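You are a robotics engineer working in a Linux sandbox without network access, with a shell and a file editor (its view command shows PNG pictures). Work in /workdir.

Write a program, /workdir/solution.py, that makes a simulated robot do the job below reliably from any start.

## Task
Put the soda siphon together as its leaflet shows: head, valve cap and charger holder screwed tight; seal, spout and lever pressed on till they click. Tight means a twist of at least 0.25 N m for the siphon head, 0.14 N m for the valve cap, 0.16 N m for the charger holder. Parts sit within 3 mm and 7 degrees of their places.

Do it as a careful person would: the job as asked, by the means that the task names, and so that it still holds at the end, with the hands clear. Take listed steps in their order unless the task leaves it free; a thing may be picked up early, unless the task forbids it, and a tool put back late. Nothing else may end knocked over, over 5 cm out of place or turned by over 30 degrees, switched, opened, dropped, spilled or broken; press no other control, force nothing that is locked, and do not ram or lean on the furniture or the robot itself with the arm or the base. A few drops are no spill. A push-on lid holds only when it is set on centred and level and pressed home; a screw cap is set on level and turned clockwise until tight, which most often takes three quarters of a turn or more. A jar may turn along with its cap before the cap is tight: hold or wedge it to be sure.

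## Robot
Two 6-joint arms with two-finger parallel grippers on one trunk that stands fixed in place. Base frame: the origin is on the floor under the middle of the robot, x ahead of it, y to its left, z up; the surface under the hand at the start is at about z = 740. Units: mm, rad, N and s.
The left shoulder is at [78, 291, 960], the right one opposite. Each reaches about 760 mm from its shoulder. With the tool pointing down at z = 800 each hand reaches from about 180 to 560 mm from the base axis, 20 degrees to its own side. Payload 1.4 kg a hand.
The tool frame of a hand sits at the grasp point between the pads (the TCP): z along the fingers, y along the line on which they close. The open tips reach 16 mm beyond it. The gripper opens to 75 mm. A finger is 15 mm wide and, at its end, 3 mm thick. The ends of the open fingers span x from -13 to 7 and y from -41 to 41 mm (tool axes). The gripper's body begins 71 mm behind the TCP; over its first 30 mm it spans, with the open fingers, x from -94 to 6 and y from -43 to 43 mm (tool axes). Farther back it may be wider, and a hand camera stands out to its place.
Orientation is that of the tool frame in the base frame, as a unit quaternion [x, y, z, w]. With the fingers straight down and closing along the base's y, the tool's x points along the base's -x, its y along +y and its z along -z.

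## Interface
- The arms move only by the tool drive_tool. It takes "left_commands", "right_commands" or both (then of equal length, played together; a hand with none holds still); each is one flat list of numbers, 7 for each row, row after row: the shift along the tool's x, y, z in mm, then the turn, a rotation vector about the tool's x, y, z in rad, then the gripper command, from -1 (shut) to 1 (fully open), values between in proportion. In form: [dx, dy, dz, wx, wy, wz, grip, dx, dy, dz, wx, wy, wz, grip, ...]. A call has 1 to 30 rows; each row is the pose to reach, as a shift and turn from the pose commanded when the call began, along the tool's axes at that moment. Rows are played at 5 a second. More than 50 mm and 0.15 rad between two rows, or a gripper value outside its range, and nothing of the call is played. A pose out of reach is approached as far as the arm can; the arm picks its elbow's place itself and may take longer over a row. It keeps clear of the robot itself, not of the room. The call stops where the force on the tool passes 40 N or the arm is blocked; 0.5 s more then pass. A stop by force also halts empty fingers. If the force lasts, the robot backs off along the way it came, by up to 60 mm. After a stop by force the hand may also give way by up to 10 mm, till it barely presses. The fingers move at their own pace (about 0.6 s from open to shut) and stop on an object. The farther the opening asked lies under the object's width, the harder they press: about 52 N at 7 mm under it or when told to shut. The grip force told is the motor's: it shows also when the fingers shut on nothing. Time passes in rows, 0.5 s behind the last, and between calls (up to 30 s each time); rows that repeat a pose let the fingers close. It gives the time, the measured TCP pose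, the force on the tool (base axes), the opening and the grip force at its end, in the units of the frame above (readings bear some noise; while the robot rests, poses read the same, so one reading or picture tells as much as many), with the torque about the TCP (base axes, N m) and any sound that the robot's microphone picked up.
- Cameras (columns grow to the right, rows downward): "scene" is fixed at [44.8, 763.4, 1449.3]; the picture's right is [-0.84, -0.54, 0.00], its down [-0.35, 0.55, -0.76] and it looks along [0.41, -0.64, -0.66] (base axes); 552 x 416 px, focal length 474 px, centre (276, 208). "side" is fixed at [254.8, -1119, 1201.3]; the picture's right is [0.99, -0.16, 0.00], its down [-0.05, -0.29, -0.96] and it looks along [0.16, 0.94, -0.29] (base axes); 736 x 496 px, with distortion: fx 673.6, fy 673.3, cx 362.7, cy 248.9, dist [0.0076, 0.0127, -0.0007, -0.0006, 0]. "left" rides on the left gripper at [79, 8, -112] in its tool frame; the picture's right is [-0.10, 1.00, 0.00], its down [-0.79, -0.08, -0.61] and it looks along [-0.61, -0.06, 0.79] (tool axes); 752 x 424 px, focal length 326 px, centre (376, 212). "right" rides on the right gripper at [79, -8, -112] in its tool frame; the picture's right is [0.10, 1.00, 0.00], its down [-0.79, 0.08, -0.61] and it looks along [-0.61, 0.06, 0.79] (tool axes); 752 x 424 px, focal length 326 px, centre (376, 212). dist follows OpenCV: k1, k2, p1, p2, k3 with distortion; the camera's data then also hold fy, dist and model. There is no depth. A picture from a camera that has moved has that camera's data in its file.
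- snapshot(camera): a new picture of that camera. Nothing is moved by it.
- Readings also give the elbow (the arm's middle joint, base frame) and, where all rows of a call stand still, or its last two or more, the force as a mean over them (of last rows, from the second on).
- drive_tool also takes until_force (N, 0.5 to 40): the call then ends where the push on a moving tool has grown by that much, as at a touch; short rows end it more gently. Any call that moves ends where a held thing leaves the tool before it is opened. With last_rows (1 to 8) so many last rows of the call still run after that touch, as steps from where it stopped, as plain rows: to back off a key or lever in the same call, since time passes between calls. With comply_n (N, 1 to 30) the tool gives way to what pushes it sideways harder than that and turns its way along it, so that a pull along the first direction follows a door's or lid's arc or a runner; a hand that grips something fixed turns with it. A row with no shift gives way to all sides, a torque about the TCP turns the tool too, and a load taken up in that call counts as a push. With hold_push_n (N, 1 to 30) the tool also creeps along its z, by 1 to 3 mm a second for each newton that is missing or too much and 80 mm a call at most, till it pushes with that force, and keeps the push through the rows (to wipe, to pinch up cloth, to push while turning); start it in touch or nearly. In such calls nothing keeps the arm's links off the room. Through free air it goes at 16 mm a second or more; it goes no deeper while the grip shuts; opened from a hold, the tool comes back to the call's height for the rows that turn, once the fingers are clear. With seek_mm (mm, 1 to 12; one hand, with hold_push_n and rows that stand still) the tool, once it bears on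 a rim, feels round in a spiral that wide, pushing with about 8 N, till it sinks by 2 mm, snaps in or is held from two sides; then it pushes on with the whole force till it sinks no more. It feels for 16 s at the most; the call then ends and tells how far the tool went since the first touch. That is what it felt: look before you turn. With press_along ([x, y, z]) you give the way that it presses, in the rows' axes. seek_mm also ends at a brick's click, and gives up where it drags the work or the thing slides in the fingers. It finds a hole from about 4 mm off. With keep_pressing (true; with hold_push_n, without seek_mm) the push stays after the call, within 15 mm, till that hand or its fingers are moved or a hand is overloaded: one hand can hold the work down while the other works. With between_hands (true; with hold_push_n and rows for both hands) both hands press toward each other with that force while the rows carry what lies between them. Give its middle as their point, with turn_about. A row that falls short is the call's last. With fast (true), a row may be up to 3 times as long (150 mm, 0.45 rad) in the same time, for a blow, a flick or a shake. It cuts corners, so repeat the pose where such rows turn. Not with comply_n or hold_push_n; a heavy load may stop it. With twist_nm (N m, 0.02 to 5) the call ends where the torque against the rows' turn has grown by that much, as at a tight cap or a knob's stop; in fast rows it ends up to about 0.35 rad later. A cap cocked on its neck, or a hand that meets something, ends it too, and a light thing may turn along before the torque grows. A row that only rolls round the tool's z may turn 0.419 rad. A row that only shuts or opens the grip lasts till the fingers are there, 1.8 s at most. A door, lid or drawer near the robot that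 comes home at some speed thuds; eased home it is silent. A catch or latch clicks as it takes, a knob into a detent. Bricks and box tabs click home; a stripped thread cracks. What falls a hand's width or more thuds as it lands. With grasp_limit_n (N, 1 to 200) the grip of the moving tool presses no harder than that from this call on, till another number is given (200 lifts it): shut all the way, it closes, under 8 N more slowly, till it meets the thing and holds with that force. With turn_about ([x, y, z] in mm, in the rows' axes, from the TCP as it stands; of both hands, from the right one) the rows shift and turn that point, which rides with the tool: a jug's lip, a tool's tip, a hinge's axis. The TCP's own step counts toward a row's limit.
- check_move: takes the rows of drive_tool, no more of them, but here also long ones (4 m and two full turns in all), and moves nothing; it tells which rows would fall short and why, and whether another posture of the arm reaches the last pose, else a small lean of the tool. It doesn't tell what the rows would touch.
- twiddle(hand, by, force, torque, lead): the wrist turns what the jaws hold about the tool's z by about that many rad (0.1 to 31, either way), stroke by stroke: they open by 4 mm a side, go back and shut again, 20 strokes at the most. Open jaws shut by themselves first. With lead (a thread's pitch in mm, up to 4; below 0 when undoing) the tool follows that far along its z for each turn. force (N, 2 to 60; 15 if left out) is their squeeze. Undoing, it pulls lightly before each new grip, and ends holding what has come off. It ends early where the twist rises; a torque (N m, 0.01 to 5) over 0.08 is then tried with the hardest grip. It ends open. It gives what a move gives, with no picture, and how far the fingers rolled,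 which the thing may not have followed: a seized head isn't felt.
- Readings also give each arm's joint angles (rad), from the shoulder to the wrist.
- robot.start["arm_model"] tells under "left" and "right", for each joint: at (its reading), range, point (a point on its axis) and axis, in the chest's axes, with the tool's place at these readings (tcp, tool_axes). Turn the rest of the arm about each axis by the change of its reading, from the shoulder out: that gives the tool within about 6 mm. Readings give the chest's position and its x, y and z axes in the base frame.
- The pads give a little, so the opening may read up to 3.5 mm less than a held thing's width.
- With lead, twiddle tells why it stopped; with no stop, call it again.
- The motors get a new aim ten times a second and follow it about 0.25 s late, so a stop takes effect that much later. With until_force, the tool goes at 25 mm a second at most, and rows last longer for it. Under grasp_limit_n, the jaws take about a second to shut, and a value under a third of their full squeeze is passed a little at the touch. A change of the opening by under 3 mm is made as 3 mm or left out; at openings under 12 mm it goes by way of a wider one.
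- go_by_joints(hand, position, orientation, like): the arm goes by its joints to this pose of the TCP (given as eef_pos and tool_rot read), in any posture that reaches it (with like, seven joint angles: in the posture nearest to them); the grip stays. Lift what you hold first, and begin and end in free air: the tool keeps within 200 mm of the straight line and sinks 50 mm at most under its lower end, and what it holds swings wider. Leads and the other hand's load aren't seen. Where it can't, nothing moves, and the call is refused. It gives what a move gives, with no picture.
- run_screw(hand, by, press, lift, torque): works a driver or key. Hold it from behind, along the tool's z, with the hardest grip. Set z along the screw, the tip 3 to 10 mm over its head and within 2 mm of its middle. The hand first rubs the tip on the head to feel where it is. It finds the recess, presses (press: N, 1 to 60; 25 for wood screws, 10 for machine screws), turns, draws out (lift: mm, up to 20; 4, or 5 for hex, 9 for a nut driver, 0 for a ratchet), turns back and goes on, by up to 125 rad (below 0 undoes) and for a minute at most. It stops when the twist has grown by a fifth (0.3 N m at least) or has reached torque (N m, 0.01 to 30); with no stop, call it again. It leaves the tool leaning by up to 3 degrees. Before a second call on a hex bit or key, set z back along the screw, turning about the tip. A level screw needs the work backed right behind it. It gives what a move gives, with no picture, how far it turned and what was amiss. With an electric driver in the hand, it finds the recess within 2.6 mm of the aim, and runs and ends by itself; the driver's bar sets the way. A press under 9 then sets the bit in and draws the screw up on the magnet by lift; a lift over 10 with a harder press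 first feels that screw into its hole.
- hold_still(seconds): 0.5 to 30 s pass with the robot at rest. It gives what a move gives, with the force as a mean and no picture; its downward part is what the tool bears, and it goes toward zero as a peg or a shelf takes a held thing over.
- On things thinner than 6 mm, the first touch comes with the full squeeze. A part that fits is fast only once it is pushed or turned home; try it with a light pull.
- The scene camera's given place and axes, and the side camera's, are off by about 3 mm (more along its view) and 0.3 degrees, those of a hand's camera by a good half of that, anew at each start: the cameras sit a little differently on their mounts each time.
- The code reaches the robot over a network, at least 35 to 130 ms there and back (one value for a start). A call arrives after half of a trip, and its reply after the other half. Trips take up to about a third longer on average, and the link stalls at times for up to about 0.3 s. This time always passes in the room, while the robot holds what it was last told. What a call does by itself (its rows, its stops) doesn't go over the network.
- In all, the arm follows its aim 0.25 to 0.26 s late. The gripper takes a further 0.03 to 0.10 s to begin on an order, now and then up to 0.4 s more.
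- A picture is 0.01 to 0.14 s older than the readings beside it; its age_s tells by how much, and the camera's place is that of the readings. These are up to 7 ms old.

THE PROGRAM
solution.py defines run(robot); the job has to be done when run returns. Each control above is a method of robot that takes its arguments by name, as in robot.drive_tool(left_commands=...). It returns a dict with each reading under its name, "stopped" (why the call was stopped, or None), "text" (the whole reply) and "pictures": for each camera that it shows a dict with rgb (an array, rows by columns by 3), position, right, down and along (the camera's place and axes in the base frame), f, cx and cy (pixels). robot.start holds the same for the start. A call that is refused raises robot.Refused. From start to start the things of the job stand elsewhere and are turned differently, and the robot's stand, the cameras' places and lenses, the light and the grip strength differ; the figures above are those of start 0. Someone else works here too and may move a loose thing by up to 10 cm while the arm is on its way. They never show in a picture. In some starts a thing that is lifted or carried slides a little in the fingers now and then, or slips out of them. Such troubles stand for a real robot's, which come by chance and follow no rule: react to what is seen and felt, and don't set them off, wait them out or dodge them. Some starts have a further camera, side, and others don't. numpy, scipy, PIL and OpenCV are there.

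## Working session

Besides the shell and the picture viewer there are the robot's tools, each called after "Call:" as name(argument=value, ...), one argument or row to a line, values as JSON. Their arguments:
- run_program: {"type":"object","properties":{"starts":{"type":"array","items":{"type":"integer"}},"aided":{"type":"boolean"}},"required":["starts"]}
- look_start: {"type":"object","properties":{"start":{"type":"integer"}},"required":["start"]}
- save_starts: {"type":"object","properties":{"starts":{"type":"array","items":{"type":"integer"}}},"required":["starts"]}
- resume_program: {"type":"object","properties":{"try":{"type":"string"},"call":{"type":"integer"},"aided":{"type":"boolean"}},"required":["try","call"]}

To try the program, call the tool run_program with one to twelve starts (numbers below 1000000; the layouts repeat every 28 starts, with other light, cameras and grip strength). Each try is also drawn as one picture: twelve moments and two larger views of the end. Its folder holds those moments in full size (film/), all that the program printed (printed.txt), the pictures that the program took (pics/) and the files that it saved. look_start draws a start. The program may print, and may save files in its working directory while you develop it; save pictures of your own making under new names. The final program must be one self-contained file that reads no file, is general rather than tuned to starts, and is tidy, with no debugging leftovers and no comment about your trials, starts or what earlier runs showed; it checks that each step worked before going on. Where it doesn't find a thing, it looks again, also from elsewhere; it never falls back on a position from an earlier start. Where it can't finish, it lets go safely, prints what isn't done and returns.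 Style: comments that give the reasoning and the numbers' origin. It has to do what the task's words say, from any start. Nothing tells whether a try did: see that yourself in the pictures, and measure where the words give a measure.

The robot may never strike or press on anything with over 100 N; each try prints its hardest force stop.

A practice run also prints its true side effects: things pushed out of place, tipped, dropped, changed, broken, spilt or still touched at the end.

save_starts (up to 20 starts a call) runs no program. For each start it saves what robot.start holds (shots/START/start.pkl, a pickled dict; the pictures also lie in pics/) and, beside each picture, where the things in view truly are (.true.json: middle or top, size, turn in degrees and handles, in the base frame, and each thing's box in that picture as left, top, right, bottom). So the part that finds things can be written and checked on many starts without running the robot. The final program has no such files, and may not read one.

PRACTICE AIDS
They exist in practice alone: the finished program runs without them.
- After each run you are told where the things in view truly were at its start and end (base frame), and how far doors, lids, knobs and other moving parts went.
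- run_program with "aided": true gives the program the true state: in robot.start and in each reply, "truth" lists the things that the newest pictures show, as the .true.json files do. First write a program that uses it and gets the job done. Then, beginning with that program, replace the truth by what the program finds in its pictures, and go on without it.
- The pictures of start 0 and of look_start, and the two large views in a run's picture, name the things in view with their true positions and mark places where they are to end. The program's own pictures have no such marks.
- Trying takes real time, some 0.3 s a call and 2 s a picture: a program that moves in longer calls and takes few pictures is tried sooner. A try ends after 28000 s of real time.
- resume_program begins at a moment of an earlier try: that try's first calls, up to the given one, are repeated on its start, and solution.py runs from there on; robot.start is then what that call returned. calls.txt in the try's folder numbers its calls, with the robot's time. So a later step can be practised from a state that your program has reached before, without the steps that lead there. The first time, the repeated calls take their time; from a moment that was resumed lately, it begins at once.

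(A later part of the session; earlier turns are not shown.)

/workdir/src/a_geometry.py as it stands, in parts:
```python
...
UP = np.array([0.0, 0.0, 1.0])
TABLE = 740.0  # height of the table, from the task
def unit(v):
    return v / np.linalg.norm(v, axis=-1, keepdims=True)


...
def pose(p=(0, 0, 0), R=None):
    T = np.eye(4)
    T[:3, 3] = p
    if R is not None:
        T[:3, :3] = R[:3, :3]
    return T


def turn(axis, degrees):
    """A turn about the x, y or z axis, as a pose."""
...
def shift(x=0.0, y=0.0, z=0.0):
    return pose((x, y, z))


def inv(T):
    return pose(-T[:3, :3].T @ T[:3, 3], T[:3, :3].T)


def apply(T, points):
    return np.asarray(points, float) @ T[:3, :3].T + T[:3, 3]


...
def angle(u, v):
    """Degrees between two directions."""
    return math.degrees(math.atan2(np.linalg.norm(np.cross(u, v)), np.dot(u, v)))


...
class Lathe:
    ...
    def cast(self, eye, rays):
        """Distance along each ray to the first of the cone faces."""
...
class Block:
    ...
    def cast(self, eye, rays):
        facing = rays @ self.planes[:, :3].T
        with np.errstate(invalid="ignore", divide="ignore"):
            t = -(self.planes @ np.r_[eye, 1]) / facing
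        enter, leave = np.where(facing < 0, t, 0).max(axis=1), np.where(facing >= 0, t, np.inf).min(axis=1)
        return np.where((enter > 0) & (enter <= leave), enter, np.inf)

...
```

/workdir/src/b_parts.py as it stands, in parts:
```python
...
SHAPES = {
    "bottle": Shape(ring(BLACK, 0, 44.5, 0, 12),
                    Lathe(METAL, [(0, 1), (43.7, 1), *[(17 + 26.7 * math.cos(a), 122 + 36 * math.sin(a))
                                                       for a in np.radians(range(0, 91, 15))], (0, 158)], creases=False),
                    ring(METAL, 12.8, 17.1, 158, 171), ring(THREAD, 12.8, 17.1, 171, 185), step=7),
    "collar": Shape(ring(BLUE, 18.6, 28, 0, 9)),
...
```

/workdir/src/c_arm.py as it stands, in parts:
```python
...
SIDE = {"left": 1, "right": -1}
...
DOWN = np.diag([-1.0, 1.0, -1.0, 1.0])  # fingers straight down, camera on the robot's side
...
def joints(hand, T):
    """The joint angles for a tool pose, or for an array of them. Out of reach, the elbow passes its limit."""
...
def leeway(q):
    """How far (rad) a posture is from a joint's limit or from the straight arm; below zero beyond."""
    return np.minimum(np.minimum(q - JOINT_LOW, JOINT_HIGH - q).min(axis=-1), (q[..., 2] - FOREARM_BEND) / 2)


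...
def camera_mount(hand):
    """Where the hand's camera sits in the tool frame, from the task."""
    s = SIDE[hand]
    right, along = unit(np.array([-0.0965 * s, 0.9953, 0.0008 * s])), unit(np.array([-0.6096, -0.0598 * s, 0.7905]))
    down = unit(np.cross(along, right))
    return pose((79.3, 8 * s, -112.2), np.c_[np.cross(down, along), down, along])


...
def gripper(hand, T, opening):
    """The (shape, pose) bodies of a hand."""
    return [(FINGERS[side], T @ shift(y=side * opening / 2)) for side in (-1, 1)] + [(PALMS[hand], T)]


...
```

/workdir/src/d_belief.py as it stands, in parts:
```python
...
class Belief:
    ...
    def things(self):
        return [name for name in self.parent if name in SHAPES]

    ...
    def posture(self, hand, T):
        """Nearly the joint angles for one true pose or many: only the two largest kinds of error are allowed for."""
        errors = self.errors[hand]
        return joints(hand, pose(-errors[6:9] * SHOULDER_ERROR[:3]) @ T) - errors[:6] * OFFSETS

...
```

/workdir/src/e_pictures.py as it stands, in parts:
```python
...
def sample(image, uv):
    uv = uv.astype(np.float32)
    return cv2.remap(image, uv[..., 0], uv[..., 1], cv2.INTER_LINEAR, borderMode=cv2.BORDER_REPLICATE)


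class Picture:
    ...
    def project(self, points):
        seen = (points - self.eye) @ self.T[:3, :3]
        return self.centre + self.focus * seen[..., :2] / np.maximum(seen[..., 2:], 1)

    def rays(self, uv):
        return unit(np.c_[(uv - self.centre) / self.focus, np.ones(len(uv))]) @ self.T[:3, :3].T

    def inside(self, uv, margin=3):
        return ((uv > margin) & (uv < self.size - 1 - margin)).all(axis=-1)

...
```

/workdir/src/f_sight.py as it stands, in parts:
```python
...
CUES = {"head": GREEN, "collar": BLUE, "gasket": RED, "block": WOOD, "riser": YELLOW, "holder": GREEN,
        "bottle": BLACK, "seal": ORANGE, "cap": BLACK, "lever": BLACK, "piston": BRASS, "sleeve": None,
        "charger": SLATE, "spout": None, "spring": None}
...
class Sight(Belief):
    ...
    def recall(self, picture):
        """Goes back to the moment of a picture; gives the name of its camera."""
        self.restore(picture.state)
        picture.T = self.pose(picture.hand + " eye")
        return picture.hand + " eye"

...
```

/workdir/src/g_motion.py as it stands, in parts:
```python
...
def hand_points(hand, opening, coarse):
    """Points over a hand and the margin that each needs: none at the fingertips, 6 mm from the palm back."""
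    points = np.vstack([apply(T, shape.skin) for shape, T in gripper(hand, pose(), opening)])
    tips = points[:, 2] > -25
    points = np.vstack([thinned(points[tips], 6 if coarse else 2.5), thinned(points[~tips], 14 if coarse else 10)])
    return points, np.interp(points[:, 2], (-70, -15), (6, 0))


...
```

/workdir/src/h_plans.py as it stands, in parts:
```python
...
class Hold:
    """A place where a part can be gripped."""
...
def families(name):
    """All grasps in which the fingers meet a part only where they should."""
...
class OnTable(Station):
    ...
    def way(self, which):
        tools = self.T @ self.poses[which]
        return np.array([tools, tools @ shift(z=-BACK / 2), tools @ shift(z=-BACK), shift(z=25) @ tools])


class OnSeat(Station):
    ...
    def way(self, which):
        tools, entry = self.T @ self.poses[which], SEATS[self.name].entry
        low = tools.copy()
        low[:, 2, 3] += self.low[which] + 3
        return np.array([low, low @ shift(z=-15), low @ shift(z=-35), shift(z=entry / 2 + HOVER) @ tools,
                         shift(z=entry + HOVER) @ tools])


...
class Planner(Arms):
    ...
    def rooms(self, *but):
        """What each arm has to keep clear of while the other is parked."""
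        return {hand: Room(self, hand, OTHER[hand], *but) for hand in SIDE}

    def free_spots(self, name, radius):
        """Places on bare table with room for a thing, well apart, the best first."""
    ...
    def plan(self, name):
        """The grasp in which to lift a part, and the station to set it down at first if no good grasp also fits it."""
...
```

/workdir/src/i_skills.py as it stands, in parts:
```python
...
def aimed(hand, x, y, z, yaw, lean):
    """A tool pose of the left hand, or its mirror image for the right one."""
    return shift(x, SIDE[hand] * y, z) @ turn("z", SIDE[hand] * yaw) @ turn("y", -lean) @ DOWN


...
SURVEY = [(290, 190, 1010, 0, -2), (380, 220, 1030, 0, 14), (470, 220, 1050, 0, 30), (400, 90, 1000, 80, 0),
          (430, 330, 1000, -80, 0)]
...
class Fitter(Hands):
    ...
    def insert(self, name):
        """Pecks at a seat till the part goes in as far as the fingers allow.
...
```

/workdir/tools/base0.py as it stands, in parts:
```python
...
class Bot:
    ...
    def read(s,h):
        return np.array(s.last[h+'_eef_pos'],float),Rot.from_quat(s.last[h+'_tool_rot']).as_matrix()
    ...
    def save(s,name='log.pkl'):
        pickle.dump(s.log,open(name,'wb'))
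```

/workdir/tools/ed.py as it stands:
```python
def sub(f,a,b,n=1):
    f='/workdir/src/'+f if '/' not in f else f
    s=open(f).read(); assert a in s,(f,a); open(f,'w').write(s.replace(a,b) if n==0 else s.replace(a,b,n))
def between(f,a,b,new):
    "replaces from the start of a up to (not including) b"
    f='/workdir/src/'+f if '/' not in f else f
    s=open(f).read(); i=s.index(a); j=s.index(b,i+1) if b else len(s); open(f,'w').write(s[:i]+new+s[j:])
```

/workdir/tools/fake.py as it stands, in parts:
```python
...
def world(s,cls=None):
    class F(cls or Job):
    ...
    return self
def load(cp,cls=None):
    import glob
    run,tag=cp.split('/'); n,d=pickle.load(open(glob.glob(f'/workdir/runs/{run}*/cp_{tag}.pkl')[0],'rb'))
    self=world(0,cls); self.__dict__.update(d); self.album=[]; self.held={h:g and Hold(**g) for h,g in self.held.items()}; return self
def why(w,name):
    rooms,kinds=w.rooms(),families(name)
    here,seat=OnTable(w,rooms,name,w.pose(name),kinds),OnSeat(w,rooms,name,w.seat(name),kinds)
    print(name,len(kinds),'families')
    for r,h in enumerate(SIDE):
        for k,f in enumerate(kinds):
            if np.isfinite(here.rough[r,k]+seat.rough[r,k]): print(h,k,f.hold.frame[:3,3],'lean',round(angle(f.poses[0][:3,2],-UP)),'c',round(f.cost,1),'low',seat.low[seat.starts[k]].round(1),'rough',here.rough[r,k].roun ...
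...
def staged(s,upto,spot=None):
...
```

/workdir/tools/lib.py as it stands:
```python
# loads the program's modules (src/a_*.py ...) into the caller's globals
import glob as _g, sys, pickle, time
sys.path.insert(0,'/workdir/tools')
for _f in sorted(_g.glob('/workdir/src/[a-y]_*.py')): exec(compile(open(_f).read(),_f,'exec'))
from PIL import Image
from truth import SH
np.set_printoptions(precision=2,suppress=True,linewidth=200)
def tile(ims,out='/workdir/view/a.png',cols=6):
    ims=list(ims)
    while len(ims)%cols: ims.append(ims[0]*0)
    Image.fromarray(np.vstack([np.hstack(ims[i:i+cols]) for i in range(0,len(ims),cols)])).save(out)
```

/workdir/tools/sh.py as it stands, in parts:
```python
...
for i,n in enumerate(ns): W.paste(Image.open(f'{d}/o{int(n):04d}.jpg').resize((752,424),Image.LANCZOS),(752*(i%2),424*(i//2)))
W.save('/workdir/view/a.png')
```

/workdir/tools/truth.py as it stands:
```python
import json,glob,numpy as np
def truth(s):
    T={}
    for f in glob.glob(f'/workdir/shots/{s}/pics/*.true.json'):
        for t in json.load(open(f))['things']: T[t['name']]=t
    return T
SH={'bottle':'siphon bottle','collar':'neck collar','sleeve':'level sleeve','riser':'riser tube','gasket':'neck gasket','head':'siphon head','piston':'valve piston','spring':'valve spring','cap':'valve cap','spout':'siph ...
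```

```bash
cd /workdir; export OPENBLAS_NUM_THREADS=1; cat > /tmp/t3.py <<'EOF'
exec(open('/workdir/tools/fake.py').read())
for s,m in ((1,'collar'),(23,'charger'),(11,'piston'),(7,'charger'),(4,'collar')):
    w=staged(s,m); rooms,kinds=w.rooms(),families(m); here=OnTable(w,rooms,m,w.pose(m),kinds); h='left'; print(s,m,'leaflet',w.pose('leaflet')[:2,3])
    for i in np.argsort(here.costs[h])[:6]:
        if not np.isfinite(here.costs[h][i]): break
        k=np.searchsorted(here.starts,i,side='right')-1; T=here.way([i])[0,0]; q=w.posture(h,T); op=min(kinds[k].hold.width+14,75)
        pts,mar=hand_points(h,round(op),False); p=apply(T,pts); d,j=rooms[h].tree.query(p); a=np.argmin(d-mar)
        print('  lean',round(angle(T[:3,2],-UP)),'tcp',T[:3,3],'q',q,'low %.1f'%(p[:,2].min()-740),pts[p[:,2].argmin()],'clear %.1f'%(d-mar).min(),rooms[h].tree.data[j[a]])
EOF
python /tmp/t3.py; cat /tmp/g1.txt /tmp/g2.txt
```

```text
039_start2802 89 ['block MISSING']
039_start2803 106 []
010_start2804 101 []
010_start2808 99 ['block MISSING', 'lever MISSING']Traceback (most recent call last):
  File "/tmp/t3.py", line 3, in <module>
    w=staged(s,m); rooms,kinds=w.rooms(),families(m); here=OnTable(w,rooms,m,w.pose(m),kinds); h='left'; print(s,m,'leaflet',w.pose('leaflet')[:2,3])
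                                                                                                                             ~~~~~~^^^^^^^^^^^
  File "/workdir/src/d_belief.py", line 89, in pose
    return self.pose(self.parent[name]) @ self.local[name]
                     ~~~~~~~~~~~^^^^^^
KeyError: 'leaflet'
```

```bash
cd /workdir; export OPENBLAS_NUM_THREADS=1; python - <<'EOF'
import sys; sys.path.insert(0,'tools')
from truth import *
import collections
c=collections.Counter(n for s in range(28) for n in truth(s)); print(c)
for s in (1,23,11,7,4,2,8):
    print(s,{n:(t['centre'][:2],t['yaw']) for n,t in truth(s).items() if n not in SH.values()})
EOF
sed -i "s/,'leaflet',w.pose('leaflet')\[:2,3\])/)/" /tmp/t3.py; python /tmp/t3.py
```

```text
Counter({'siphon bottle': 28, 'neck collar': 28, 'level sleeve': 28, 'riser tube': 28, 'neck gasket': 28, 'valve piston': 28, 'valve spring': 28, 'gas charger': 28, 'siphon head': 28, 'valve cap': 28, 'inlet seal': 28, 'charger holder': 28, 'siphon spout': 28, 'siphon lever': 28, 'draining block': 16, 'walnut fudge bar': 11, 'brown mailer right inner wall': 3})
1 collar
  lean 60 tcp [732.43  88.87 756.12] q [ 0.29  1.43  0.72 -0.05  1.49 -0.05] low -14.8 [ 103.04   -4.76 -116.62] clear 7.1 [729.86  59.77 744.5 ]
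  lean 60 tcp [731.9   87.15 756.12] q [ 0.33  1.43  0.72 -0.05  1.67  0.06] low -14.8 [ 103.04   -4.76 -116.62] clear 7.1 [734.18  58.11 744.5 ]
  lean 70 tcp [731.43  89.27 754.21] q [ 0.28  1.38  0.99 -0.44  1.48 -0.03] low -42.7 [ 104.59   13.47 -120.87] clear 7.1 [729.86  59.77 744.5 ]
  lean 70 tcp [730.85  87.37 754.21] q [ 0.33  1.38  0.98 -0.44  1.69  0.04] low -42.7 [ 104.59   13.47 -120.87] clear 7.1 [734.18  58.11 744.5 ]
  lean 70 tcp [733.14  86.88 753.36] q [ 0.33  1.39  0.96 -0.43  1.68  0.04] low -43.6 [ 104.59   13.47 -120.87] clear 7.1 [734.18  58.11 744.5 ]
  lean 70 tcp [733.6   88.39 753.36] q [ 0.28  1.39  0.96 -0.43  1.48 -0.03] low -43.6 [ 104.59   13.47 -120.87] clear 7.1 [729.86  59.77 744.5 ]
23 charger
  lean 70 tcp [758.68 177.39 791.21] q [ 0.19  1.3   0.98 -0.37  1.63  0.02] low -5.7 [ 104.59   13.47 -120.87] clear -4.4 [626. 190. 778.]
  lean 70 tcp [759.09 179.33 791.21] q [ 0.14  1.31  0.97 -0.35  1.42 -0.05] low -5.7 [ 104.59   13.47 -120.87] clear -4.7 [616.67 250.   740.  ]
  lean 70 tcp [761.01 177.1  790.36] q [ 0.19  1.32  0.96 -0.35  1.63  0.02] low -6.6 [ 104.59   13.47 -120.87] clear -4.0 [598.   201.74 758.17]
  lean 70 tcp [761.34 178.65 790.36] q [ 0.14  1.32  0.94 -0.34  1.42 -0.05] low -6.6 [ 104.59   13.47 -120.87] clear -4.2 [644.67 235.   740.  ]
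  lean 70 tcp [758.61 175.4  791.21] q [ 0.23  1.33  0.93 -0.32  1.84  0.1 ] low -5.7 [ 104.59   13.47 -120.87] clear -4.8 [598.   178.26 749.91]
  lean 70 tcp [763.81 176.76 789.33] q [ 0.19  1.33  0.92 -0.34  1.63  0.02] low -7.6 [ 104.59   13.47 -120.87] clear -5.1 [635.33 205.   778.  ]
11 piston
  lean 70 tcp [733.09  61.33 776.21] q [ 0.35  1.37  0.91 -0.36  1.62  0.02] low -20.7 [ 104.59   13.47 -120.87] clear 7.2 [744.29  60.38 770.08]
  lean 70 tcp [733.84  63.18 776.21] q [ 0.31  1.37  0.89 -0.34  1.41 -0.06] low -20.7 [ 104.59   13.47 -120.87] clear 7.3 [743.71  55.62 770.08]
  lean 70 tcp [733.09  61.33 762.21] q [ 0.35  1.41  0.89 -0.38  1.62  0.02] low -34.7 [ 104.59   13.47 -120.87] clear 5.5 [743.23  51.75 746.7 ]
  lean 70 tcp [735.34  60.65 775.36] q [ 0.35  1.38  0.88 -0.35  1.62  0.02] low -21.6 [ 104.59   13.47 -120.87] clear 7.2 [743.71  55.62 773.  ]
  lean 70 tcp [733.84  63.18 762.21] q [ 0.31  1.41  0.87 -0.36  1.41 -0.06] low -34.7 [ 104.59   13.47 -120.87] clear 5.6 [747.1   63.48 746.7 ]
  lean 70 tcp [735.93  62.11 775.36] q [ 0.31  1.39  0.87 -0.33  1.42 -0.06] low -21.6 [ 104.59   13.47 -120.87] clear 7.3 [743.71  55.62 773.  ]
7 charger
4 collar
  lean 60 tcp [685.3   17.53 756.12] q [ 0.44  1.31  0.97 -0.18  1.65  0.05] low -14.8 [ 103.04   -4.76 -116.62] clear 2.8 [571.96  91.21 742.23]
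  lean 60 tcp [686.06  19.16 756.12] q [ 0.4   1.31  0.96 -0.18  1.46 -0.06] low -14.8 [ 103.04   -4.76 -116.62] clear -4.9 [578.25  95.39 767.16]
  lean 60 tcp [687.33  16.79 754.87] q [ 0.44  1.33  0.94 -0.17  1.65  0.05] low -16.1 [ 103.04   -4.76 -116.62] clear 1.3 [573.1   89.04 740.  ]
  lean 60 tcp [687.93  18.08 754.87] q [ 0.4   1.33  0.94 -0.17  1.46 -0.06] low -16.1 [ 103.04   -4.76 -116.62] clear -5.7 [579.87  94.51 767.16]
  lean 60 tcp [684.83  15.79 756.12] q [ 0.48  1.34  0.91 -0.13  1.83  0.16] low -14.8 [ 103.04   -4.76 -116.62] clear -2.3 [568.14  23.69 787.5 ]
  lean 60 tcp [687.09  20.64 756.12] q [ 0.36  1.34  0.89 -0.11  1.28 -0.17] low -14.8 [ 103.04   -4.76 -116.62] clear -4.6 [578.25  95.39 767.16]Traceback (most recent call last):
  File "<stdin>", line 6, in <module>
KeyError: 'yaw'
```

```bash
cd /workdir; export OPENBLAS_NUM_THREADS=1; cut -d' ' -f1 /tmp/plan.txt | tr '\n' ' '; grep -E '^(4|7|11) ' /tmp/plan.txt; cat > /tmp/t3.py <<'EOF'
exec(open('/workdir/tools/fake.py').read())
print('tip height; roll -> (max r of the point 6 mm behind the tips, lean, slant)')
for z in (4,8,12,30,46,55):
    out=[]
    for roll in (0,15,30,45,60,90,-30,-45,-90):
        best=(0,0,0)
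        for lean in range(30,86):
            R=turn('y',-lean)@DOWN@turn('z',roll); pts,mar=hand_points('left',20 if abs(roll)<90 else 0,False); P=R@shift(-1,0,-10)
            p=apply(P,pts); body=pts[:,2]<-30
            if (p[body,2]).min()+z<2: continue
            rs=np.arange(600,780,1.); T=np.array([shift(60+r,300,740+z)@P for r in rs]); ok=leeway(joints('left',T))>0.05
            if ok.any() and rs[ok].max()>best[0]: best=(int(rs[ok].max()),lean,round(np.degrees(np.arcsin(abs(R[2,1])))))
        out.append(f'{roll}:{best}')
    print(z,*out)
EOF
python /tmp/t3.py; cat /tmp/g1.txt /tmp/g2.txt
```

```text
0 1 2 3 4 5 6 7 8 9 10 11 12 13 14 15 16 17 18 19 20 21 22 23 24 25 26 27 4 [300 -20] 1.0 | col l5.1/50 | sle l3.0/50 | ris l3.5/60 | gas l3.0/20 | hea l2.4/30 e0.7 | pis l2.8/30 | spr l4.0/20 | cap l2.5/20 e1.0 | turn60 | spo r4.3/50 e1.2 | sea r3.9/10 e1.9 | cha r1.7/50 | hol r2.1/60 e2.3 | lev r0.8/90> l5.2/90 e1.5 23
7 [300 -40] 2.3 | col r2.3/10 | sle l2.4/20 | ris l5.3/70> l2.6/80 | gas l3.0/20 | hea r2.7/40 e0.7 | pis r2.6/20 | spr r4.0/20 | cap r2.5/20 e0.7 | turn300 | spo r1.5/90> l3.3/60 e0.4 | sea l4.2/20 e2.7 | cha r1.9/60 | hol r3.5/90 e2.7 | turn270 | lev r0.8/90> r3.4/90 e0.1 34
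11 [300 -20] 2.2 | col l2.3/10 | sle l2.2/80 | ris l1.2/110> l2.6/80 | gas l3.0/20 | hea r2.8/50 e0.7 | pis l4.9/60 | spr r4.0/20 | cap r2.5/20 e1.0 | turn60 | spo r4.3/50 e1.2 | sea r4.2/30 e1.9 | cha l1.0/30 | hol r5.5/90 e2.3 | turn150 | lev r3.2/90 e0.0 25
tip height; roll -> (max r of the point 6 mm behind the tips, lean, slant)
4 0:(701, 51, 0) 15:(705, 52, 12) 30:(713, 54, 24) 45:(729, 59, 37) 60:(740, 63, 51) 90:(740, 59, 59) -30:(707, 52, 23) -45:(719, 55, 35) -90:(740, 59, 59)
8 0:(707, 53, 0) 15:(708, 53, 12) 30:(719, 56, 24) 45:(734, 61, 38) 60:(744, 65, 52) 90:(746, 62, 62) -30:(713, 54, 24) -45:(724, 57, 36) -90:(746, 62, 62)
12 0:(711, 54, 0) 15:(714, 55, 12) 30:(725, 58, 25) 45:(739, 63, 39) 60:(749, 68, 53) 90:(749, 64, 64) -30:(716, 55, 24) -45:(727, 58, 37) -90:(749, 64, 64)
30 0:(731, 61, 0) 15:(732, 61, 13) 30:(741, 64, 27) 45:(753, 70, 42) 60:(761, 78, 58) 90:(760, 74, 74) -30:(736, 62, 26) -45:(745, 65, 40) -90:(760, 74, 74)
46 0:(745, 66, 0) 15:(747, 67, 14) 30:(754, 70, 28) 45:(763, 76, 43) 60:(765, 79, 58) 90:(764, 76, 76) -30:(750, 68, 28) -45:(757, 71, 42) -90:(764, 76, 76)
55 0:(754, 70, 0) 15:(754, 70, 14) 30:(761, 74, 29) 45:(767, 79, 44) 60:(767, 80, 59) 90:(766, 76, 76) -30:(757, 71, 28) -45:(763, 75, 43) -90:(766, 76, 76)
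039_start2802 89 ['block MISSING']
039_start2803 106 []
010_start2804 101 []
010_start2808 99 ['block MISSING', 'lever MISSING']
```

```bash
cd /workdir; export OPENBLAS_NUM_THREADS=1; cat > /tmp/t3.py <<'EOF'
exec(open('/workdir/tools/fake.py').read())
import glob
ims=[]
for run in ('039_start2803','039_start2806'):
    f=glob.glob(f'/workdir/runs/{run}/cp_*move_bottle*')[0]; n,d=pickle.load(open(f,'rb')); w=load(run+'/'+f.split('cp_')[1][:-4]); del type(w).is_table
    for hand,state,pale,bodies in d['album']:
        p=Picture(dict(rgb=np.zeros((424,752,3),np.uint8),f=326.2,cx=376,cy=212),pose()); p.hand,p.state=hand,state
        p.pale=np.unpackbits(pale).reshape(212,376).repeat(2,0).repeat(2,1)>0; w.album.append(p)
        p.bodies=[(SHAPES[n],T) for n,T in bodies]+[b for h,(T,_,o) in state.items() for b in gripper(h,T,o)]
    g=np.mgrid[800:150:-4,560:-560:-4]; pts=np.c_[g.reshape(2,-1).T,np.full(g[0].size,TABLE)]; votes=np.zeros(len(pts))
    for p in w.album:
        w.recall(p); uv=p.project(pts); shown=p.inside(uv)&np.isinf(cast(p.bodies,p.eye,p.rays(uv))[0]); votes+=shown*(sample(p.pale.astype(np.float32),uv.reshape(*g[0].shape,2)).ravel()-0.5)
    v=votes.reshape(g[0].shape); ims.append(cv2.resize(np.dstack([np.clip(-v*200,0,255),np.clip(v*100,0,255),(v==0)*200]).astype(np.uint8),None,fx=2,fy=2,interpolation=0))
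    print(run,[s for s in itertools.islice(w.free_spots('bottle',45),4)],[s for s in itertools.islice(w.free_spots('sleeve',35),5)])
Image.fromarray(np.hstack(ims)).save('view/a.png')
EOF
rm -f view/a.png; python /tmp/t3.py; cat /tmp/g1.txt /tmp/g2.txt
```

```text
039_start2803 [array([ 340, -210]), array([340, 300]), array([340, 390]), array([430, 360])] [array([330, -60]), array([370,  90]), array([ 330, -160]), array([ 510, -210]), array([510,  10])]
039_start2806 [array([340,  40]), array([ 350, -120]), array([350, 190]), array([400, 400])] [array([360,  40]), array([450,  30]), array([ 330, -110]), array([330, 130]), array([480, 120])]
039_start2802 89 ['block MISSING']
039_start2803 106 []
039_start2806 85 []
010_start2804 101 []
010_start2808 99 ['block MISSING', 'lever MISSING']
010_start2809 94 ['block MISSING']
```

View /workdir/view/a.png

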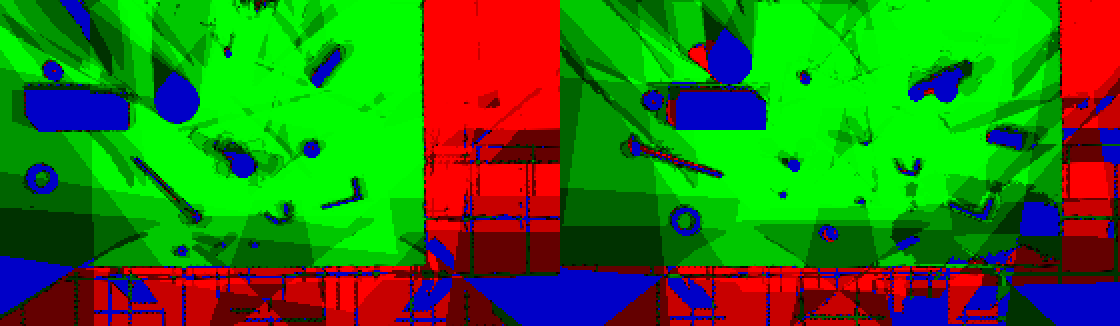

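```bash
cd /workdir; export OPENBLAS_NUM_THREADS=1; python - <<'EOF'
exec(open('tools/ed.py').read())
between('/workdir/tools/fake.py',"def load(cp","def why(",'''def load(cp,cls=None):
    import glob
    run,tag=cp.split('/'); n,d=pickle.load(open(glob.glob(f'/workdir/runs/{run}*/cp_{tag}.pkl')[0],'rb'))
    self=world(0,cls); del type(self).is_table; self.__dict__.update(d); self.album=[]; self.held={h:g and Hold(**g) for h,g in self.held.items()}
    for hand,state,pale,bodies in d['album']:
        p=Picture(dict(rgb=np.zeros((424,752,3),np.uint8),f=326.2,cx=376,cy=212),pose()); p.hand,p.state=hand,state
        p.pale=np.unpackbits(pale).reshape(212,376).repeat(2,0).repeat(2,1)>0; self.album.append(p)
        p.bodies=[(SHAPES[n],T) for n,T in bodies]+[b for h,(T,_,o) in state.items() for b in gripper(h,T,o)]
    return self
''')
EOF
ls runs/039_start2803/cp_*; cat > /tmp/t3.py <<'EOF'
exec(open('/workdir/tools/fake.py').read())
w=load('039_start2803/*mount_sleeve'); print({m:(w.pose(m)[:3,3].round(),round(angle(w.pose(m)[:3,2],UP))) for m in w.things()})
m='sleeve'; rooms,kinds=w.rooms(),families(m); here=OnTable(w,rooms,m,w.pose(m),kinds); print([(round(float(here.rough[0,k]),1),round(float(here.best('left',k)[0]),1)) for k in np.argsort(here.rough[0])[:10]]); print(w.plan(m))
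EOF
python /tmp/t3.py;  grep -E '^(>>|<<|!!|PECK)|heard' runs/039_start2803/log.txt | cut -c1-100 | head -40 | tr '\n' ';'
```

```text
runs/039_start2803/cp_113_mount_sleeve.pkl
runs/039_start2803/cp_121_mount_sleeve.pkl
runs/039_start2803/cp_127_mount_sleeve.pkl
runs/039_start2803/cp_29_move_bottle_.pkl
runs/039_start2803/cp_48_mount_collar.pkl
runs/039_start2803/cp_60_mount_collar.pkl
runs/039_start2803/cp_80_insert_collar.pkl
{'head': (array([471.,  77., 740.]), 0), 'collar': (array([ 352., -202.,  898.]), 0), 'gasket': (array([658., 454., 740.]), 0), 'block': (array([569., 395., 740.]), 0), 'riser': (array([481., 290., 744.]), 86), 'holder': (array([631., -67., 757.]), 91), 'bottle': (array([ 352., -203.,  740.]), 0), 'seal': (array([301., 197., 740.]), 0), 'cap': (array([502., -60., 740.]), 0), 'lever': (array([ 444., -143.,  749.]), 89), 'piston': (array([695., 107., 740.]), 0), 'sleeve': (array([888.,  17., 753.]), 85), 'charger': (array([312., 115., 740.]), 0), 'spout': (array([395.,  -7., 748.]), 92), 'spring': (array([311.,  53., 740.]), 0), 'leaflet': (array([740., 210., 740.]), 0)}
[(inf, inf), (inf, inf), (inf, inf), (inf, inf), (inf, inf), (inf, inf), (inf, inf), (inf, inf), (inf, inf), (inf, inf)]
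(None, None)
>> survey;>> move_bottle;>> pick bottle;>> set_down bottle;>> mount collar;>> orient collar;>> pick collar;!! pick the collar isn't where it was;!! mount the collar isn't where it was;>> recover;>> seek collar;>> inspect collar;>> mount collar;>> orient collar;>> pick collar;>> carry collar;>> insert collar;PECK collar False aim [0. 0.] from [ 0.12  0.33 28.45  0.25 -0.06] to [ 0.21 -1.14 26.21  0.08  0.41;PECK collar True aim [-0.18  0.17] from [-0.19  0.33 28.36  0.01 -0.13] to [-0.31  0.3   0.88 -0.11 ;>> release collar;>> check collar 0.0 5;<< release collar [-0.3  0.4  0.2  0.   0.4] yaw 21.4 {'collar': ([355.0, -205.0, 902.0], [898.0, 90;>> mount sleeve;>> orient sleeve;!! mount there is no way to take the sleeve;>> recover;>> mount sleeve;>> orient sleeve;!! mount there is no way to take the sleeve;>> recover;>> mount sleeve;>> orient sleeve;!! mount there is no way to take the sleeve;>> recover;>> seek bottle;>> inspect bottle;>> mount sleeve;>> orient sleeve;!! mount there is no way to take the sleeve;>> recover;
```

```bash
sleep 420; cd /workdir; export OPENBLAS_NUM_THREADS=1; cat /tmp/g1.txt /tmp/g2.txt; cat > /tmp/t4.py <<'EOF'
exec(open('/workdir/tools/fake.py').read())
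import glob,collections
D={f[11:-4]:pickle.load(open(f,'rb')) for f in sorted(glob.glob('/tmp/guess_*.pkl'))}
def old(name,F):
    e,c,a,sh,n,t=F.T; a=np.ones_like(a) if name=='bottle' else np.minimum(a/0.6,1); c=np.where(t>0,np.clip(c/0.4,0,1),1)
    return (e*a*c-0.45)*sh
def table(ev):
    for name in CUES:
        out=[]
        for run,rows in D.items():
            R=[(ev(name,F).sum(),e<22,T) for n,T,e,F in rows if n==name and np.hypot(T[0,3]-60,abs(T[1,3])-300)<770]
            tr=max([s for s,k,_ in R if k],default=-9); fa=max([s for s,k,_ in R if not k],default=-9)
            out.append(f'{tr:.1f}'+(f'/{fa:.1f}' if fa>0 else '')+'!'*bool(fa>tr-0.2))
        print(f'{name:8}',' '.join(out))
if __name__=='__main__':
    print(list(D)); table(old)
    for name in CUES:
        X=np.vstack([F[F[:,3]>0.7] for rows in D.values() for n,T,e,F in [max([r for r in rows if r[0]==name and r[2]<22],key=lambda r:old(name,r[3]).sum(),default=(0,0,0,np.zeros((0,6))))]])
        print(f'{name:8}',len(X),*[np.percentile(X[:,i],(5,25,50)).round(2) for i in (0,1,2)],np.median(X[:,4]))
EOF
python /tmp/t4.py
```

```text
039_start2802 89 ['block MISSING']
039_start2803 106 []
039_start2806 85 []
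010_start2800 101 ['bottle MISSING']
010_start2801 89 ['block MISSING']
010_start2803 69 []
010_start2804 101 []
010_start2808 99 ['block MISSING', 'lever MISSING']
010_start2809 94 ['block MISSING']
010_start2811 83 ['head MISSING', 'block MISSING']
010_start2814 79 []
010_start2823 69 []
010_start2824 78 ['block MISSING']
['010_start2800', '010_start2801', '010_start2803', '010_start2804', '010_start2808', '010_start2809', '010_start2811', '010_start2814', '010_start2823', '010_start2824', '039_start2802', '039_start2803', '039_start2806']
head     1.3/0.8 0.8 2.2/1.3 1.9 1.6/0.4 1.4/1.2 -9.0/1.3! 1.5/1.3 1.9 1.3/1.4! 1.5/0.9 2.2/1.0 1.6/0.8
collar   1.2 3.2 1.4 2.7 3.5 1.3 3.7/3.6! 1.1 2.0 2.7/2.7! 3.1 1.4 0.8
gasket   1.1 3.3 2.1 2.2 3.3 1.3 2.1 1.8 3.3 2.4 3.0 2.0/2.0! 0.3
block    1.4 -9.0/3.4! 2.0 3.1 -9.0/1.8! -9.0/2.0! -9.0/3.3! 2.8 2.2/1.4 -9.0/3.3! -9.0/2.2! 2.0 3.0/2.8!
riser    2.7/0.6 1.3 1.7 2.3 3.1/1.4 1.1 2.3 2.4/1.0 1.9 1.8 2.8/1.1 1.8 1.4
holder   1.0 1.4 2.6 2.8 1.9 2.6 2.3 1.9 2.5 1.5 2.4 2.6 1.7
bottle   -9.0! 1.6 1.6 1.2 1.6 1.7 1.3 1.7 1.6 1.0 0.9 1.5 1.6
seal     3.2 2.7 2.1 2.9 3.6 3.1 2.0 1.3 4.4 1.1 3.2 1.8 3.8/0.1
cap      0.7 3.1 2.6 3.2/0.1 0.8 2.5/0.0 1.5 2.0 3.1 2.2 0.9 2.8/0.1 0.7/0.5!
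lever    1.7/0.7 0.7/0.2 3.0/1.2 2.1/0.7 -9.0! 1.5/0.1 2.9/1.2 1.6/0.8 1.6/0.7 0.5/0.3 1.4/0.4 3.2/0.9 1.4/0.2
piston   1.7 2.6 2.4 2.1 0.3 2.8 1.4 0.8 2.6 1.2 2.8 2.7 2.6
sleeve   0.7 2.5 0.6/0.3 1.5 2.2 2.1/0.1 1.7/0.1 0.9 1.5/0.1 2.2 1.1/0.1 0.6/0.1 2.6
charger  2.0 2.6 1.5 2.2 2.5 0.8/0.3 2.9 1.3 2.3/2.3! 2.8 2.4 1.6 2.4
spout    0.9 1.0/0.6 1.6/0.1 1.9/0.1 1.5 1.3 1.9 1.4 2.3/0.3 1.4 1.5 1.3 1.5
spring   1.9/0.3 2.2/0.3 0.9/0.2 2.4/0.6 0.7 1.5 1.0 2.6/0.2 1.9/0.5 2.5/0.1 1.5/0.4 1.0 2.1/0.3
head     68 [0.66 0.71 0.75] [0.66 0.75 0.78] [0.49 0.58 0.64] 246.5
collar   55 [0.83 0.96 0.98] [0.42 0.9  0.95] [0.57 0.67 0.77] 106.0
gasket   64 [0.73 0.9  0.97] [0.56 0.79 0.87] [0.5  0.65 0.77] 52.0
block    30 [0.73 0.92 0.98] [0.64 0.88 0.96] [0.65 0.79 0.83] 133.0
riser    58 [0.84 0.9  0.92] [0.8  0.85 0.92] [0.46 0.53 0.6 ] 106.0
holder   63 [0.78 0.85 0.89] [0.73 0.82 0.88] [0.55 0.63 0.69] 95.0
bottle   47 [0.62 0.67 0.71] [0.01 0.08 0.15] [0.52 0.63 0.72] 230.0
seal     65 [0.94 0.97 1.  ] [0.67 0.88 0.94] [0.64 0.83 0.9 ] 34.0
cap      59 [0.89 0.92 0.95] [0.14 0.78 0.86] [0.54 0.7  0.77] 60.0
lever    46 [0.89 0.94 0.96] [0.44 0.75 0.88] [0.45 0.62 0.76] 105.0
piston   63 [0.77 0.84 0.88] [0.45 0.73 0.83] [0.61 0.75 0.82] 41.0
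sleeve   52 [0.65 0.77 0.85] [0. 0. 0.] [0.53 0.7  0.82] 93.5
charger  57 [0.86 0.92 0.96] [0.41 0.61 0.77] [0.42 0.58 0.76] 43.0
spout    61 [0.68 0.75 0.8 ] [0. 0. 0.] [0.45 0.56 0.63] 76.0
spring   61 [0.69 0.75 0.83] [0. 0. 0.] [0.55 0.77 0.89] 27.0
```

```bash
cd /workdir; export OPENBLAS_NUM_THREADS=1; cat > /tmp/t5.py <<'EOF'
__name__='x'
exec(open('/tmp/t4.py').read())
def mk(e0,a0,ka,c0,kc,neg):
    def ev(name,F):
        e,c,a,sh,n,t=F.T; a=np.ones_like(a) if name=='bottle' else a
        v=e-e0-ka*np.maximum(a0-a,0)-kc*np.clip(c0-c,0,c0)*(t>0)
        return np.maximum(v,-neg)*sh
    return ev
def margins(ev):
    out=[]
    for name in CUES:
        if name in ('block','head','bottle'): continue
        for run,rows in D.items():
            R=[(ev(name,F).sum(),e) for n,T,e,F in rows if n==name and np.hypot(T[0,3]-60,abs(T[1,3])-300)<780]
            tr=max([s for s,e in R if e<22],default=None); fa=max([s for s,e in R if e>(110 if name=='riser' else 45)],default=-1)
            if tr is not None: out.append((tr,fa))
    return np.array(out)
res=[]
for p in itertools.product((0.5,0.55,0.6),(0.45,0.55),(0.5,1),(0.3,0.45),(0.5,0.8,1.2),(0.25,0.45)):
    M=margins(mk(*p)); lo=np.sort(M[:,0])[:6]; hi=np.sort(M[:,1])[::-1][:6]; res.append((np.sort(M[:,0]-np.maximum(M[:,1],0))[:8].mean()/np.median(M[:,0]),p,lo,hi))
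M=margins(old); print('old',np.sort(M[:,0]-np.maximum(M[:,1],0))[:8].mean()/np.median(M[:,0]),np.sort(M[:,0])[:6],np.sort(M[:,1])[::-1][:6])
for r in sorted(res,key=lambda r:-r[0])[:5]: print(round(r[0],2),*r[1:])
best=max(res,key=lambda r:r[0])[1]; table(mk(*best))
EOF
python /tmp/t5.py; cat > /tmp/t6.py <<'EOF'
exec(open('/workdir/tools/fake.py').read())
g=np.mgrid[780:199:-40,560:-561:-40]; pts=np.c_[g.reshape(2,-1).T,np.full(g[0].size,TABLE+10)]
def cover(h,v):
    T=aimed(h,*v); C=T@camera_mount(h); s=apply(inv(C),pts); uv=326*s[:,:2]/np.maximum(s[:,2:],1); d=np.linalg.norm(s,axis=1)
    return (np.abs(uv)<(360,196)).all(1)&(s[:,2]>0)&np.isinf(cast(gripper(h,T,75),C[:3,3],unit(pts-C[:3,3]))[0])&(d<650)
def show(S):
    c=sum(cover(h,v)*1 for h in SIDE for v in S).reshape(g[0].shape)
    for x,row in zip(g[0][:,0],c): print(x,''.join(str(min(k,9)) if np.hypot(x-60,abs(y)-300)<745 else ' ' for y,k in zip(g[1][0],row)))
if __name__=='__main__': show(SURVEY)
EOF
python /tmp/t6.py
```

```text
old 0.1983746041613984 [0.3  0.34 0.53 0.57 0.65 0.66] [0.57 0.55 0.53 0.48 0.45 0.35]
0.27 (0.6, 0.55, 1, 0.45, 1.2, 0.25) [0.19 0.3  0.34 0.41 0.42 0.44] [0.29 0.26 0.18 0.17 0.15 0.1 ]
0.27 (0.55, 0.55, 1, 0.45, 1.2, 0.25) [0.22 0.42 0.43 0.49 0.5  0.51] [0.37 0.36 0.3  0.25 0.23 0.22]
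0.27 (0.6, 0.55, 1, 0.3, 0.8, 0.25) [0.19 0.3  0.34 0.41 0.42 0.44] [0.29 0.26 0.18 0.17 0.15 0.1 ]
0.27 (0.6, 0.55, 1, 0.3, 1.2, 0.25) [0.19 0.3  0.34 0.41 0.42 0.44] [0.29 0.26 0.18 0.17 0.15 0.1 ]
0.27 (0.6, 0.55, 1, 0.45, 0.5, 0.25) [0.19 0.3  0.34 0.41 0.42 0.44] [0.29 0.26 0.18 0.17 0.15 0.1 ]
head     0.6/0.2 0.5 1.2/0.6 1.0 0.8/0.1 0.8/0.6 -9.0/0.4! 0.7/0.5 1.1 0.6/0.8! 0.8/0.3 1.3/0.3 0.6
collar   0.8 2.3 1.0 1.9 2.5 1.0 2.7/2.6! 0.8 1.5 1.9/1.8! 2.2 1.0 0.5
gasket   0.8 2.4 1.5 1.6 2.3 0.8 1.3 1.2 2.3 1.7 2.1 1.5/1.5! 0.3
block    0.9 -9.0/2.4! 1.4 2.2 -9.0/1.1! -9.0/1.4! -9.0/2.3! 2.0 1.4/0.6 -9.0/2.3! -9.0/1.6! 1.4 2.2/2.0
riser    2.0 0.9 1.4 1.7 2.1/0.4 0.8 1.7 1.6 1.4 1.4 2.0/0.2 1.5 1.1
holder   0.7 0.9 1.7 1.9 1.3 1.6 1.5 1.2 1.6 1.0 1.6 1.7 1.1
bottle   -9.0! 0.8 0.8 0.7 0.7 0.9 0.7 0.9 0.7 0.1 0.4 0.7 0.6
seal     2.3 1.9 1.5 2.1 2.6 2.2 1.4 0.9 3.2 0.8 2.4 1.3 2.8
cap      0.6 2.2 1.8 2.1 0.6 1.7 1.0 1.4 2.2 1.7 0.7 2.0 0.5
lever    1.2/0.2 0.5/0.1 2.1/0.2 1.5/0.1 -9.0! 1.3 2.1/0.4 1.2/0.2 1.2/0.2 0.4/0.2 1.0/0.0 2.2 1.0
piston   1.1 1.7 1.5 1.3 0.2 1.9 1.0 0.4 1.7 0.8 1.8 1.7 1.6
sleeve   0.4 1.6 0.4/0.0 0.8 1.4 1.5 1.1/0.0 0.6 0.8 1.4 0.6 0.3 1.5
charger  1.5 1.8 1.1 1.6 1.7 0.5 2.3 1.1 2.0/2.0! 1.9 1.6 1.1 1.6
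spout    0.6 0.6/0.2 1.0 1.1 0.8 0.8 1.1 0.9 1.3 1.0 0.9 0.8 0.8
spring   1.1/0.2 1.3/0.2 0.5/0.1 1.4/0.3 0.4 0.9 0.7 1.7 1.1/0.3 1.6 0.9/0.1 0.6 1.2
780   1112444444     4444442111  
740 11221234555543434555543212211
700 12222245556665456665554222221
660 22222334566665656666543322222
620 12222224667677677676642222221
580 22322333356576467565333322322
540 23332334466665456666443323332
500 23333334666776467766643333332
460 23333434566776667766543433332
420 12222334556776667765543322221
380 12222334444554445544443322221
340 11122233444554445544433222111
300 01111123344332223344332111110
260 00000033344422222444333000000
220 00000122223320002332222100000
```

```bash
cd /workdir; export OPENBLAS_NUM_THREADS=1; for r in 2806 2802; do awk '/>> set_down bottle/,/>> mount collar/' runs/039_start$r/log.txt | cut -c1-190 | head -12; done; cat > /tmp/t7.py <<'EOF'
__name__='x'
exec(open('/tmp/t6.py').read())
W=(pts[:,0]>=260)&(np.hypot(pts[:,0]-60,np.abs(pts[:,1])-300)<745)&(np.abs(pts[:,1])<=540)
base=sum(cover(h,v)*1 for h in SIDE for v in SURVEY); res=[]
for v in itertools.product((280,330,380),(300,360,420,480),(990,1020),(-60,-30,0,30,60,90),(-15,-5,5,15)):
    T=aimed('left',*v)
    if leeway(joints('left',T))<0.1 or apply(T,hand_points('left',75,True)[0])[:,0].min()<175: continue
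    c=base+sum(cover(h,v)*1 for h in SIDE); res.append((np.sum(0.5**c[W]),v))
for r in sorted(res)[:4]: print(r)
show(SURVEY+[min(res)[1]])
EOF
python /tmp/t7.py
```

```text
>> set_down bottle
  #40 119.1 drive l n6 [ -43.04    2.29 -111.74    0.      0.      0.     -1.  ]  -> [624.0, 218.3, 1048.2] F [9.7, -0.9, -1.9] M [-0.01, -0.06, -0.07] w 34.6 53.0 
  #41 123.2 drive l n17 [ 222.58 -189.74 -173.13   -0.01   -0.08   -0.02   -1.  ]  -> [345.2, 37.5, 991.6] F [2.4, -4.7, -4.1] M [-0.03, 0.06, -0.03] w 34.6 53.5 
  #42 124.4 drive l n3 [40.99 -1.3  25.27  0.    0.01 -0.03 -1.  ]  -> [341.1, 39.6, 944.4] F [-0.3, 0.7, -3.4] M [0.06, 0.05, -0.02] w 34.6 53.7 
  #43 look l seen hea blo hol BOTTLE | MISSED cap
  #44 127.0 drive l n6 [14.01 -0.38 15.55  0.   -0.01 -0.01 -1.  ]  -> [354.0, 39.9, 936.0] F [-2.0, 1.7, 6.3] M [0.15, 0.32, -0.06] w 34.6 53.8 
  #45 129.8 drive l n11 [11.84 -0.32  8.47  0.    0.    0.   -1.  ]  -> [364.7, 39.2, 933.4] F [-0.7, 3.2, 11.5] M [0.2, 0.27, -0.06] w 34.6 53.2 
  #46 131.2 drive l n3 [0.   0.   0.   0.   0.   0.   0.29]  -> [360.7, 36.8, 926.4] F [0.4, 1.2, 2.9] M [0.07, -0.02, -0.05] w 48.7 0.7 
  #47 132.9 drive l n5 [ -1.34   0.63 -44.58   0.    -0.     0.     0.29]  -> [319.3, 32.7, 944.6] F [0.8, 0.8, -2.8] M [-0.02, 0.04, -0.07] w 48.6 0.1 
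  #48 look l seen hea blo hol | MISSED BOTTLE cap
>> seek bottle
>> inspect bottle
>> set_down bottle
  #42 120.5 drive l n4 [-12.29  -0.25 -58.73   0.     0.     0.    -1.  ]  -> [376.4, 210.1, 1003.9] F [-3.7, 0.8, -8.2] M [-0.01, -0.05, -0.02] w 35.5 57.1 
  #43 122.9 drive l n9 [-130.29  -69.82   85.57    0.01   -0.01    0.06   -1.  ]  -> [337.5, 53.3, 947.5] F [-1.5, 1.1, -5.3] M [-0.1, 0.04, 0.02] w 35.5 57.0 
  #44 look l seen hea col hol BOTTLE sea cap 
  #45 125.6 drive l n6 [ 5.48  2.18 22.08  0.    0.    0.04 -1.  ]  -> [339.5, 55.4, 924.8] F [-0.4, -0.7, -3.8] M [-0.03, 0.04, -0.03] w 35.5 56.9 
  #46 127.2 drive l n5 [ 1.08  0.01  4.84  0.    0.    0.   -1.  ]  -> [339.0, 54.9, 922.7] F [1.0, 0.3, 2.3] M [-0.02, 0.33, 0.0] w 35.5 57.0 
  #47 128.7 drive l n3 [0.   0.   0.   0.   0.   0.   0.29]  -> [339.4, 54.8, 922.2] F [-2.1, 1.8, 0.0] M [-0.02, 0.07, 0.02] w 48.5 0.0 
  #48 130.3 drive l n5 [ -1.97   0.58 -44.92  -0.    -0.     0.     0.29]  -> [340.3, 61.5, 964.7] F [-3.0, 0.1, -2.2] M [-0.06, -0.03, 0.0] w 48.5 0.0 
  #49 look l seen hea col hol BOTTLE sea cap lev 
CHECKPOINT 49_mount_collar 49
>> mount collar
(np.float64(33.890625), (330, 300, 990, 90, -15))
(np.float64(33.984375), (330, 360, 990, 90, -15))
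(np.float64(34.09375), (330, 300, 990, 90, -5))
(np.float64(34.25), (330, 300, 990, 90, 5))
780   2223444444     4444443222  
740 22332345555543434555554323322
700 23333356666665456666665333332
660 23333445676665656667654433332
620 12333335777677677677753333321
580 22333444466576467566444433322
540 23333445576665456667554433332
500 23334445776776467767754443332
460 34333545676776667767654533343
420 23333445666776667766654433332
380 23333445554554445545554433332
340 22233344554554445545544333222
300 12222234444332223344443222221
260 11111144444422222444444111111
220 00000233323320002332333200000
```

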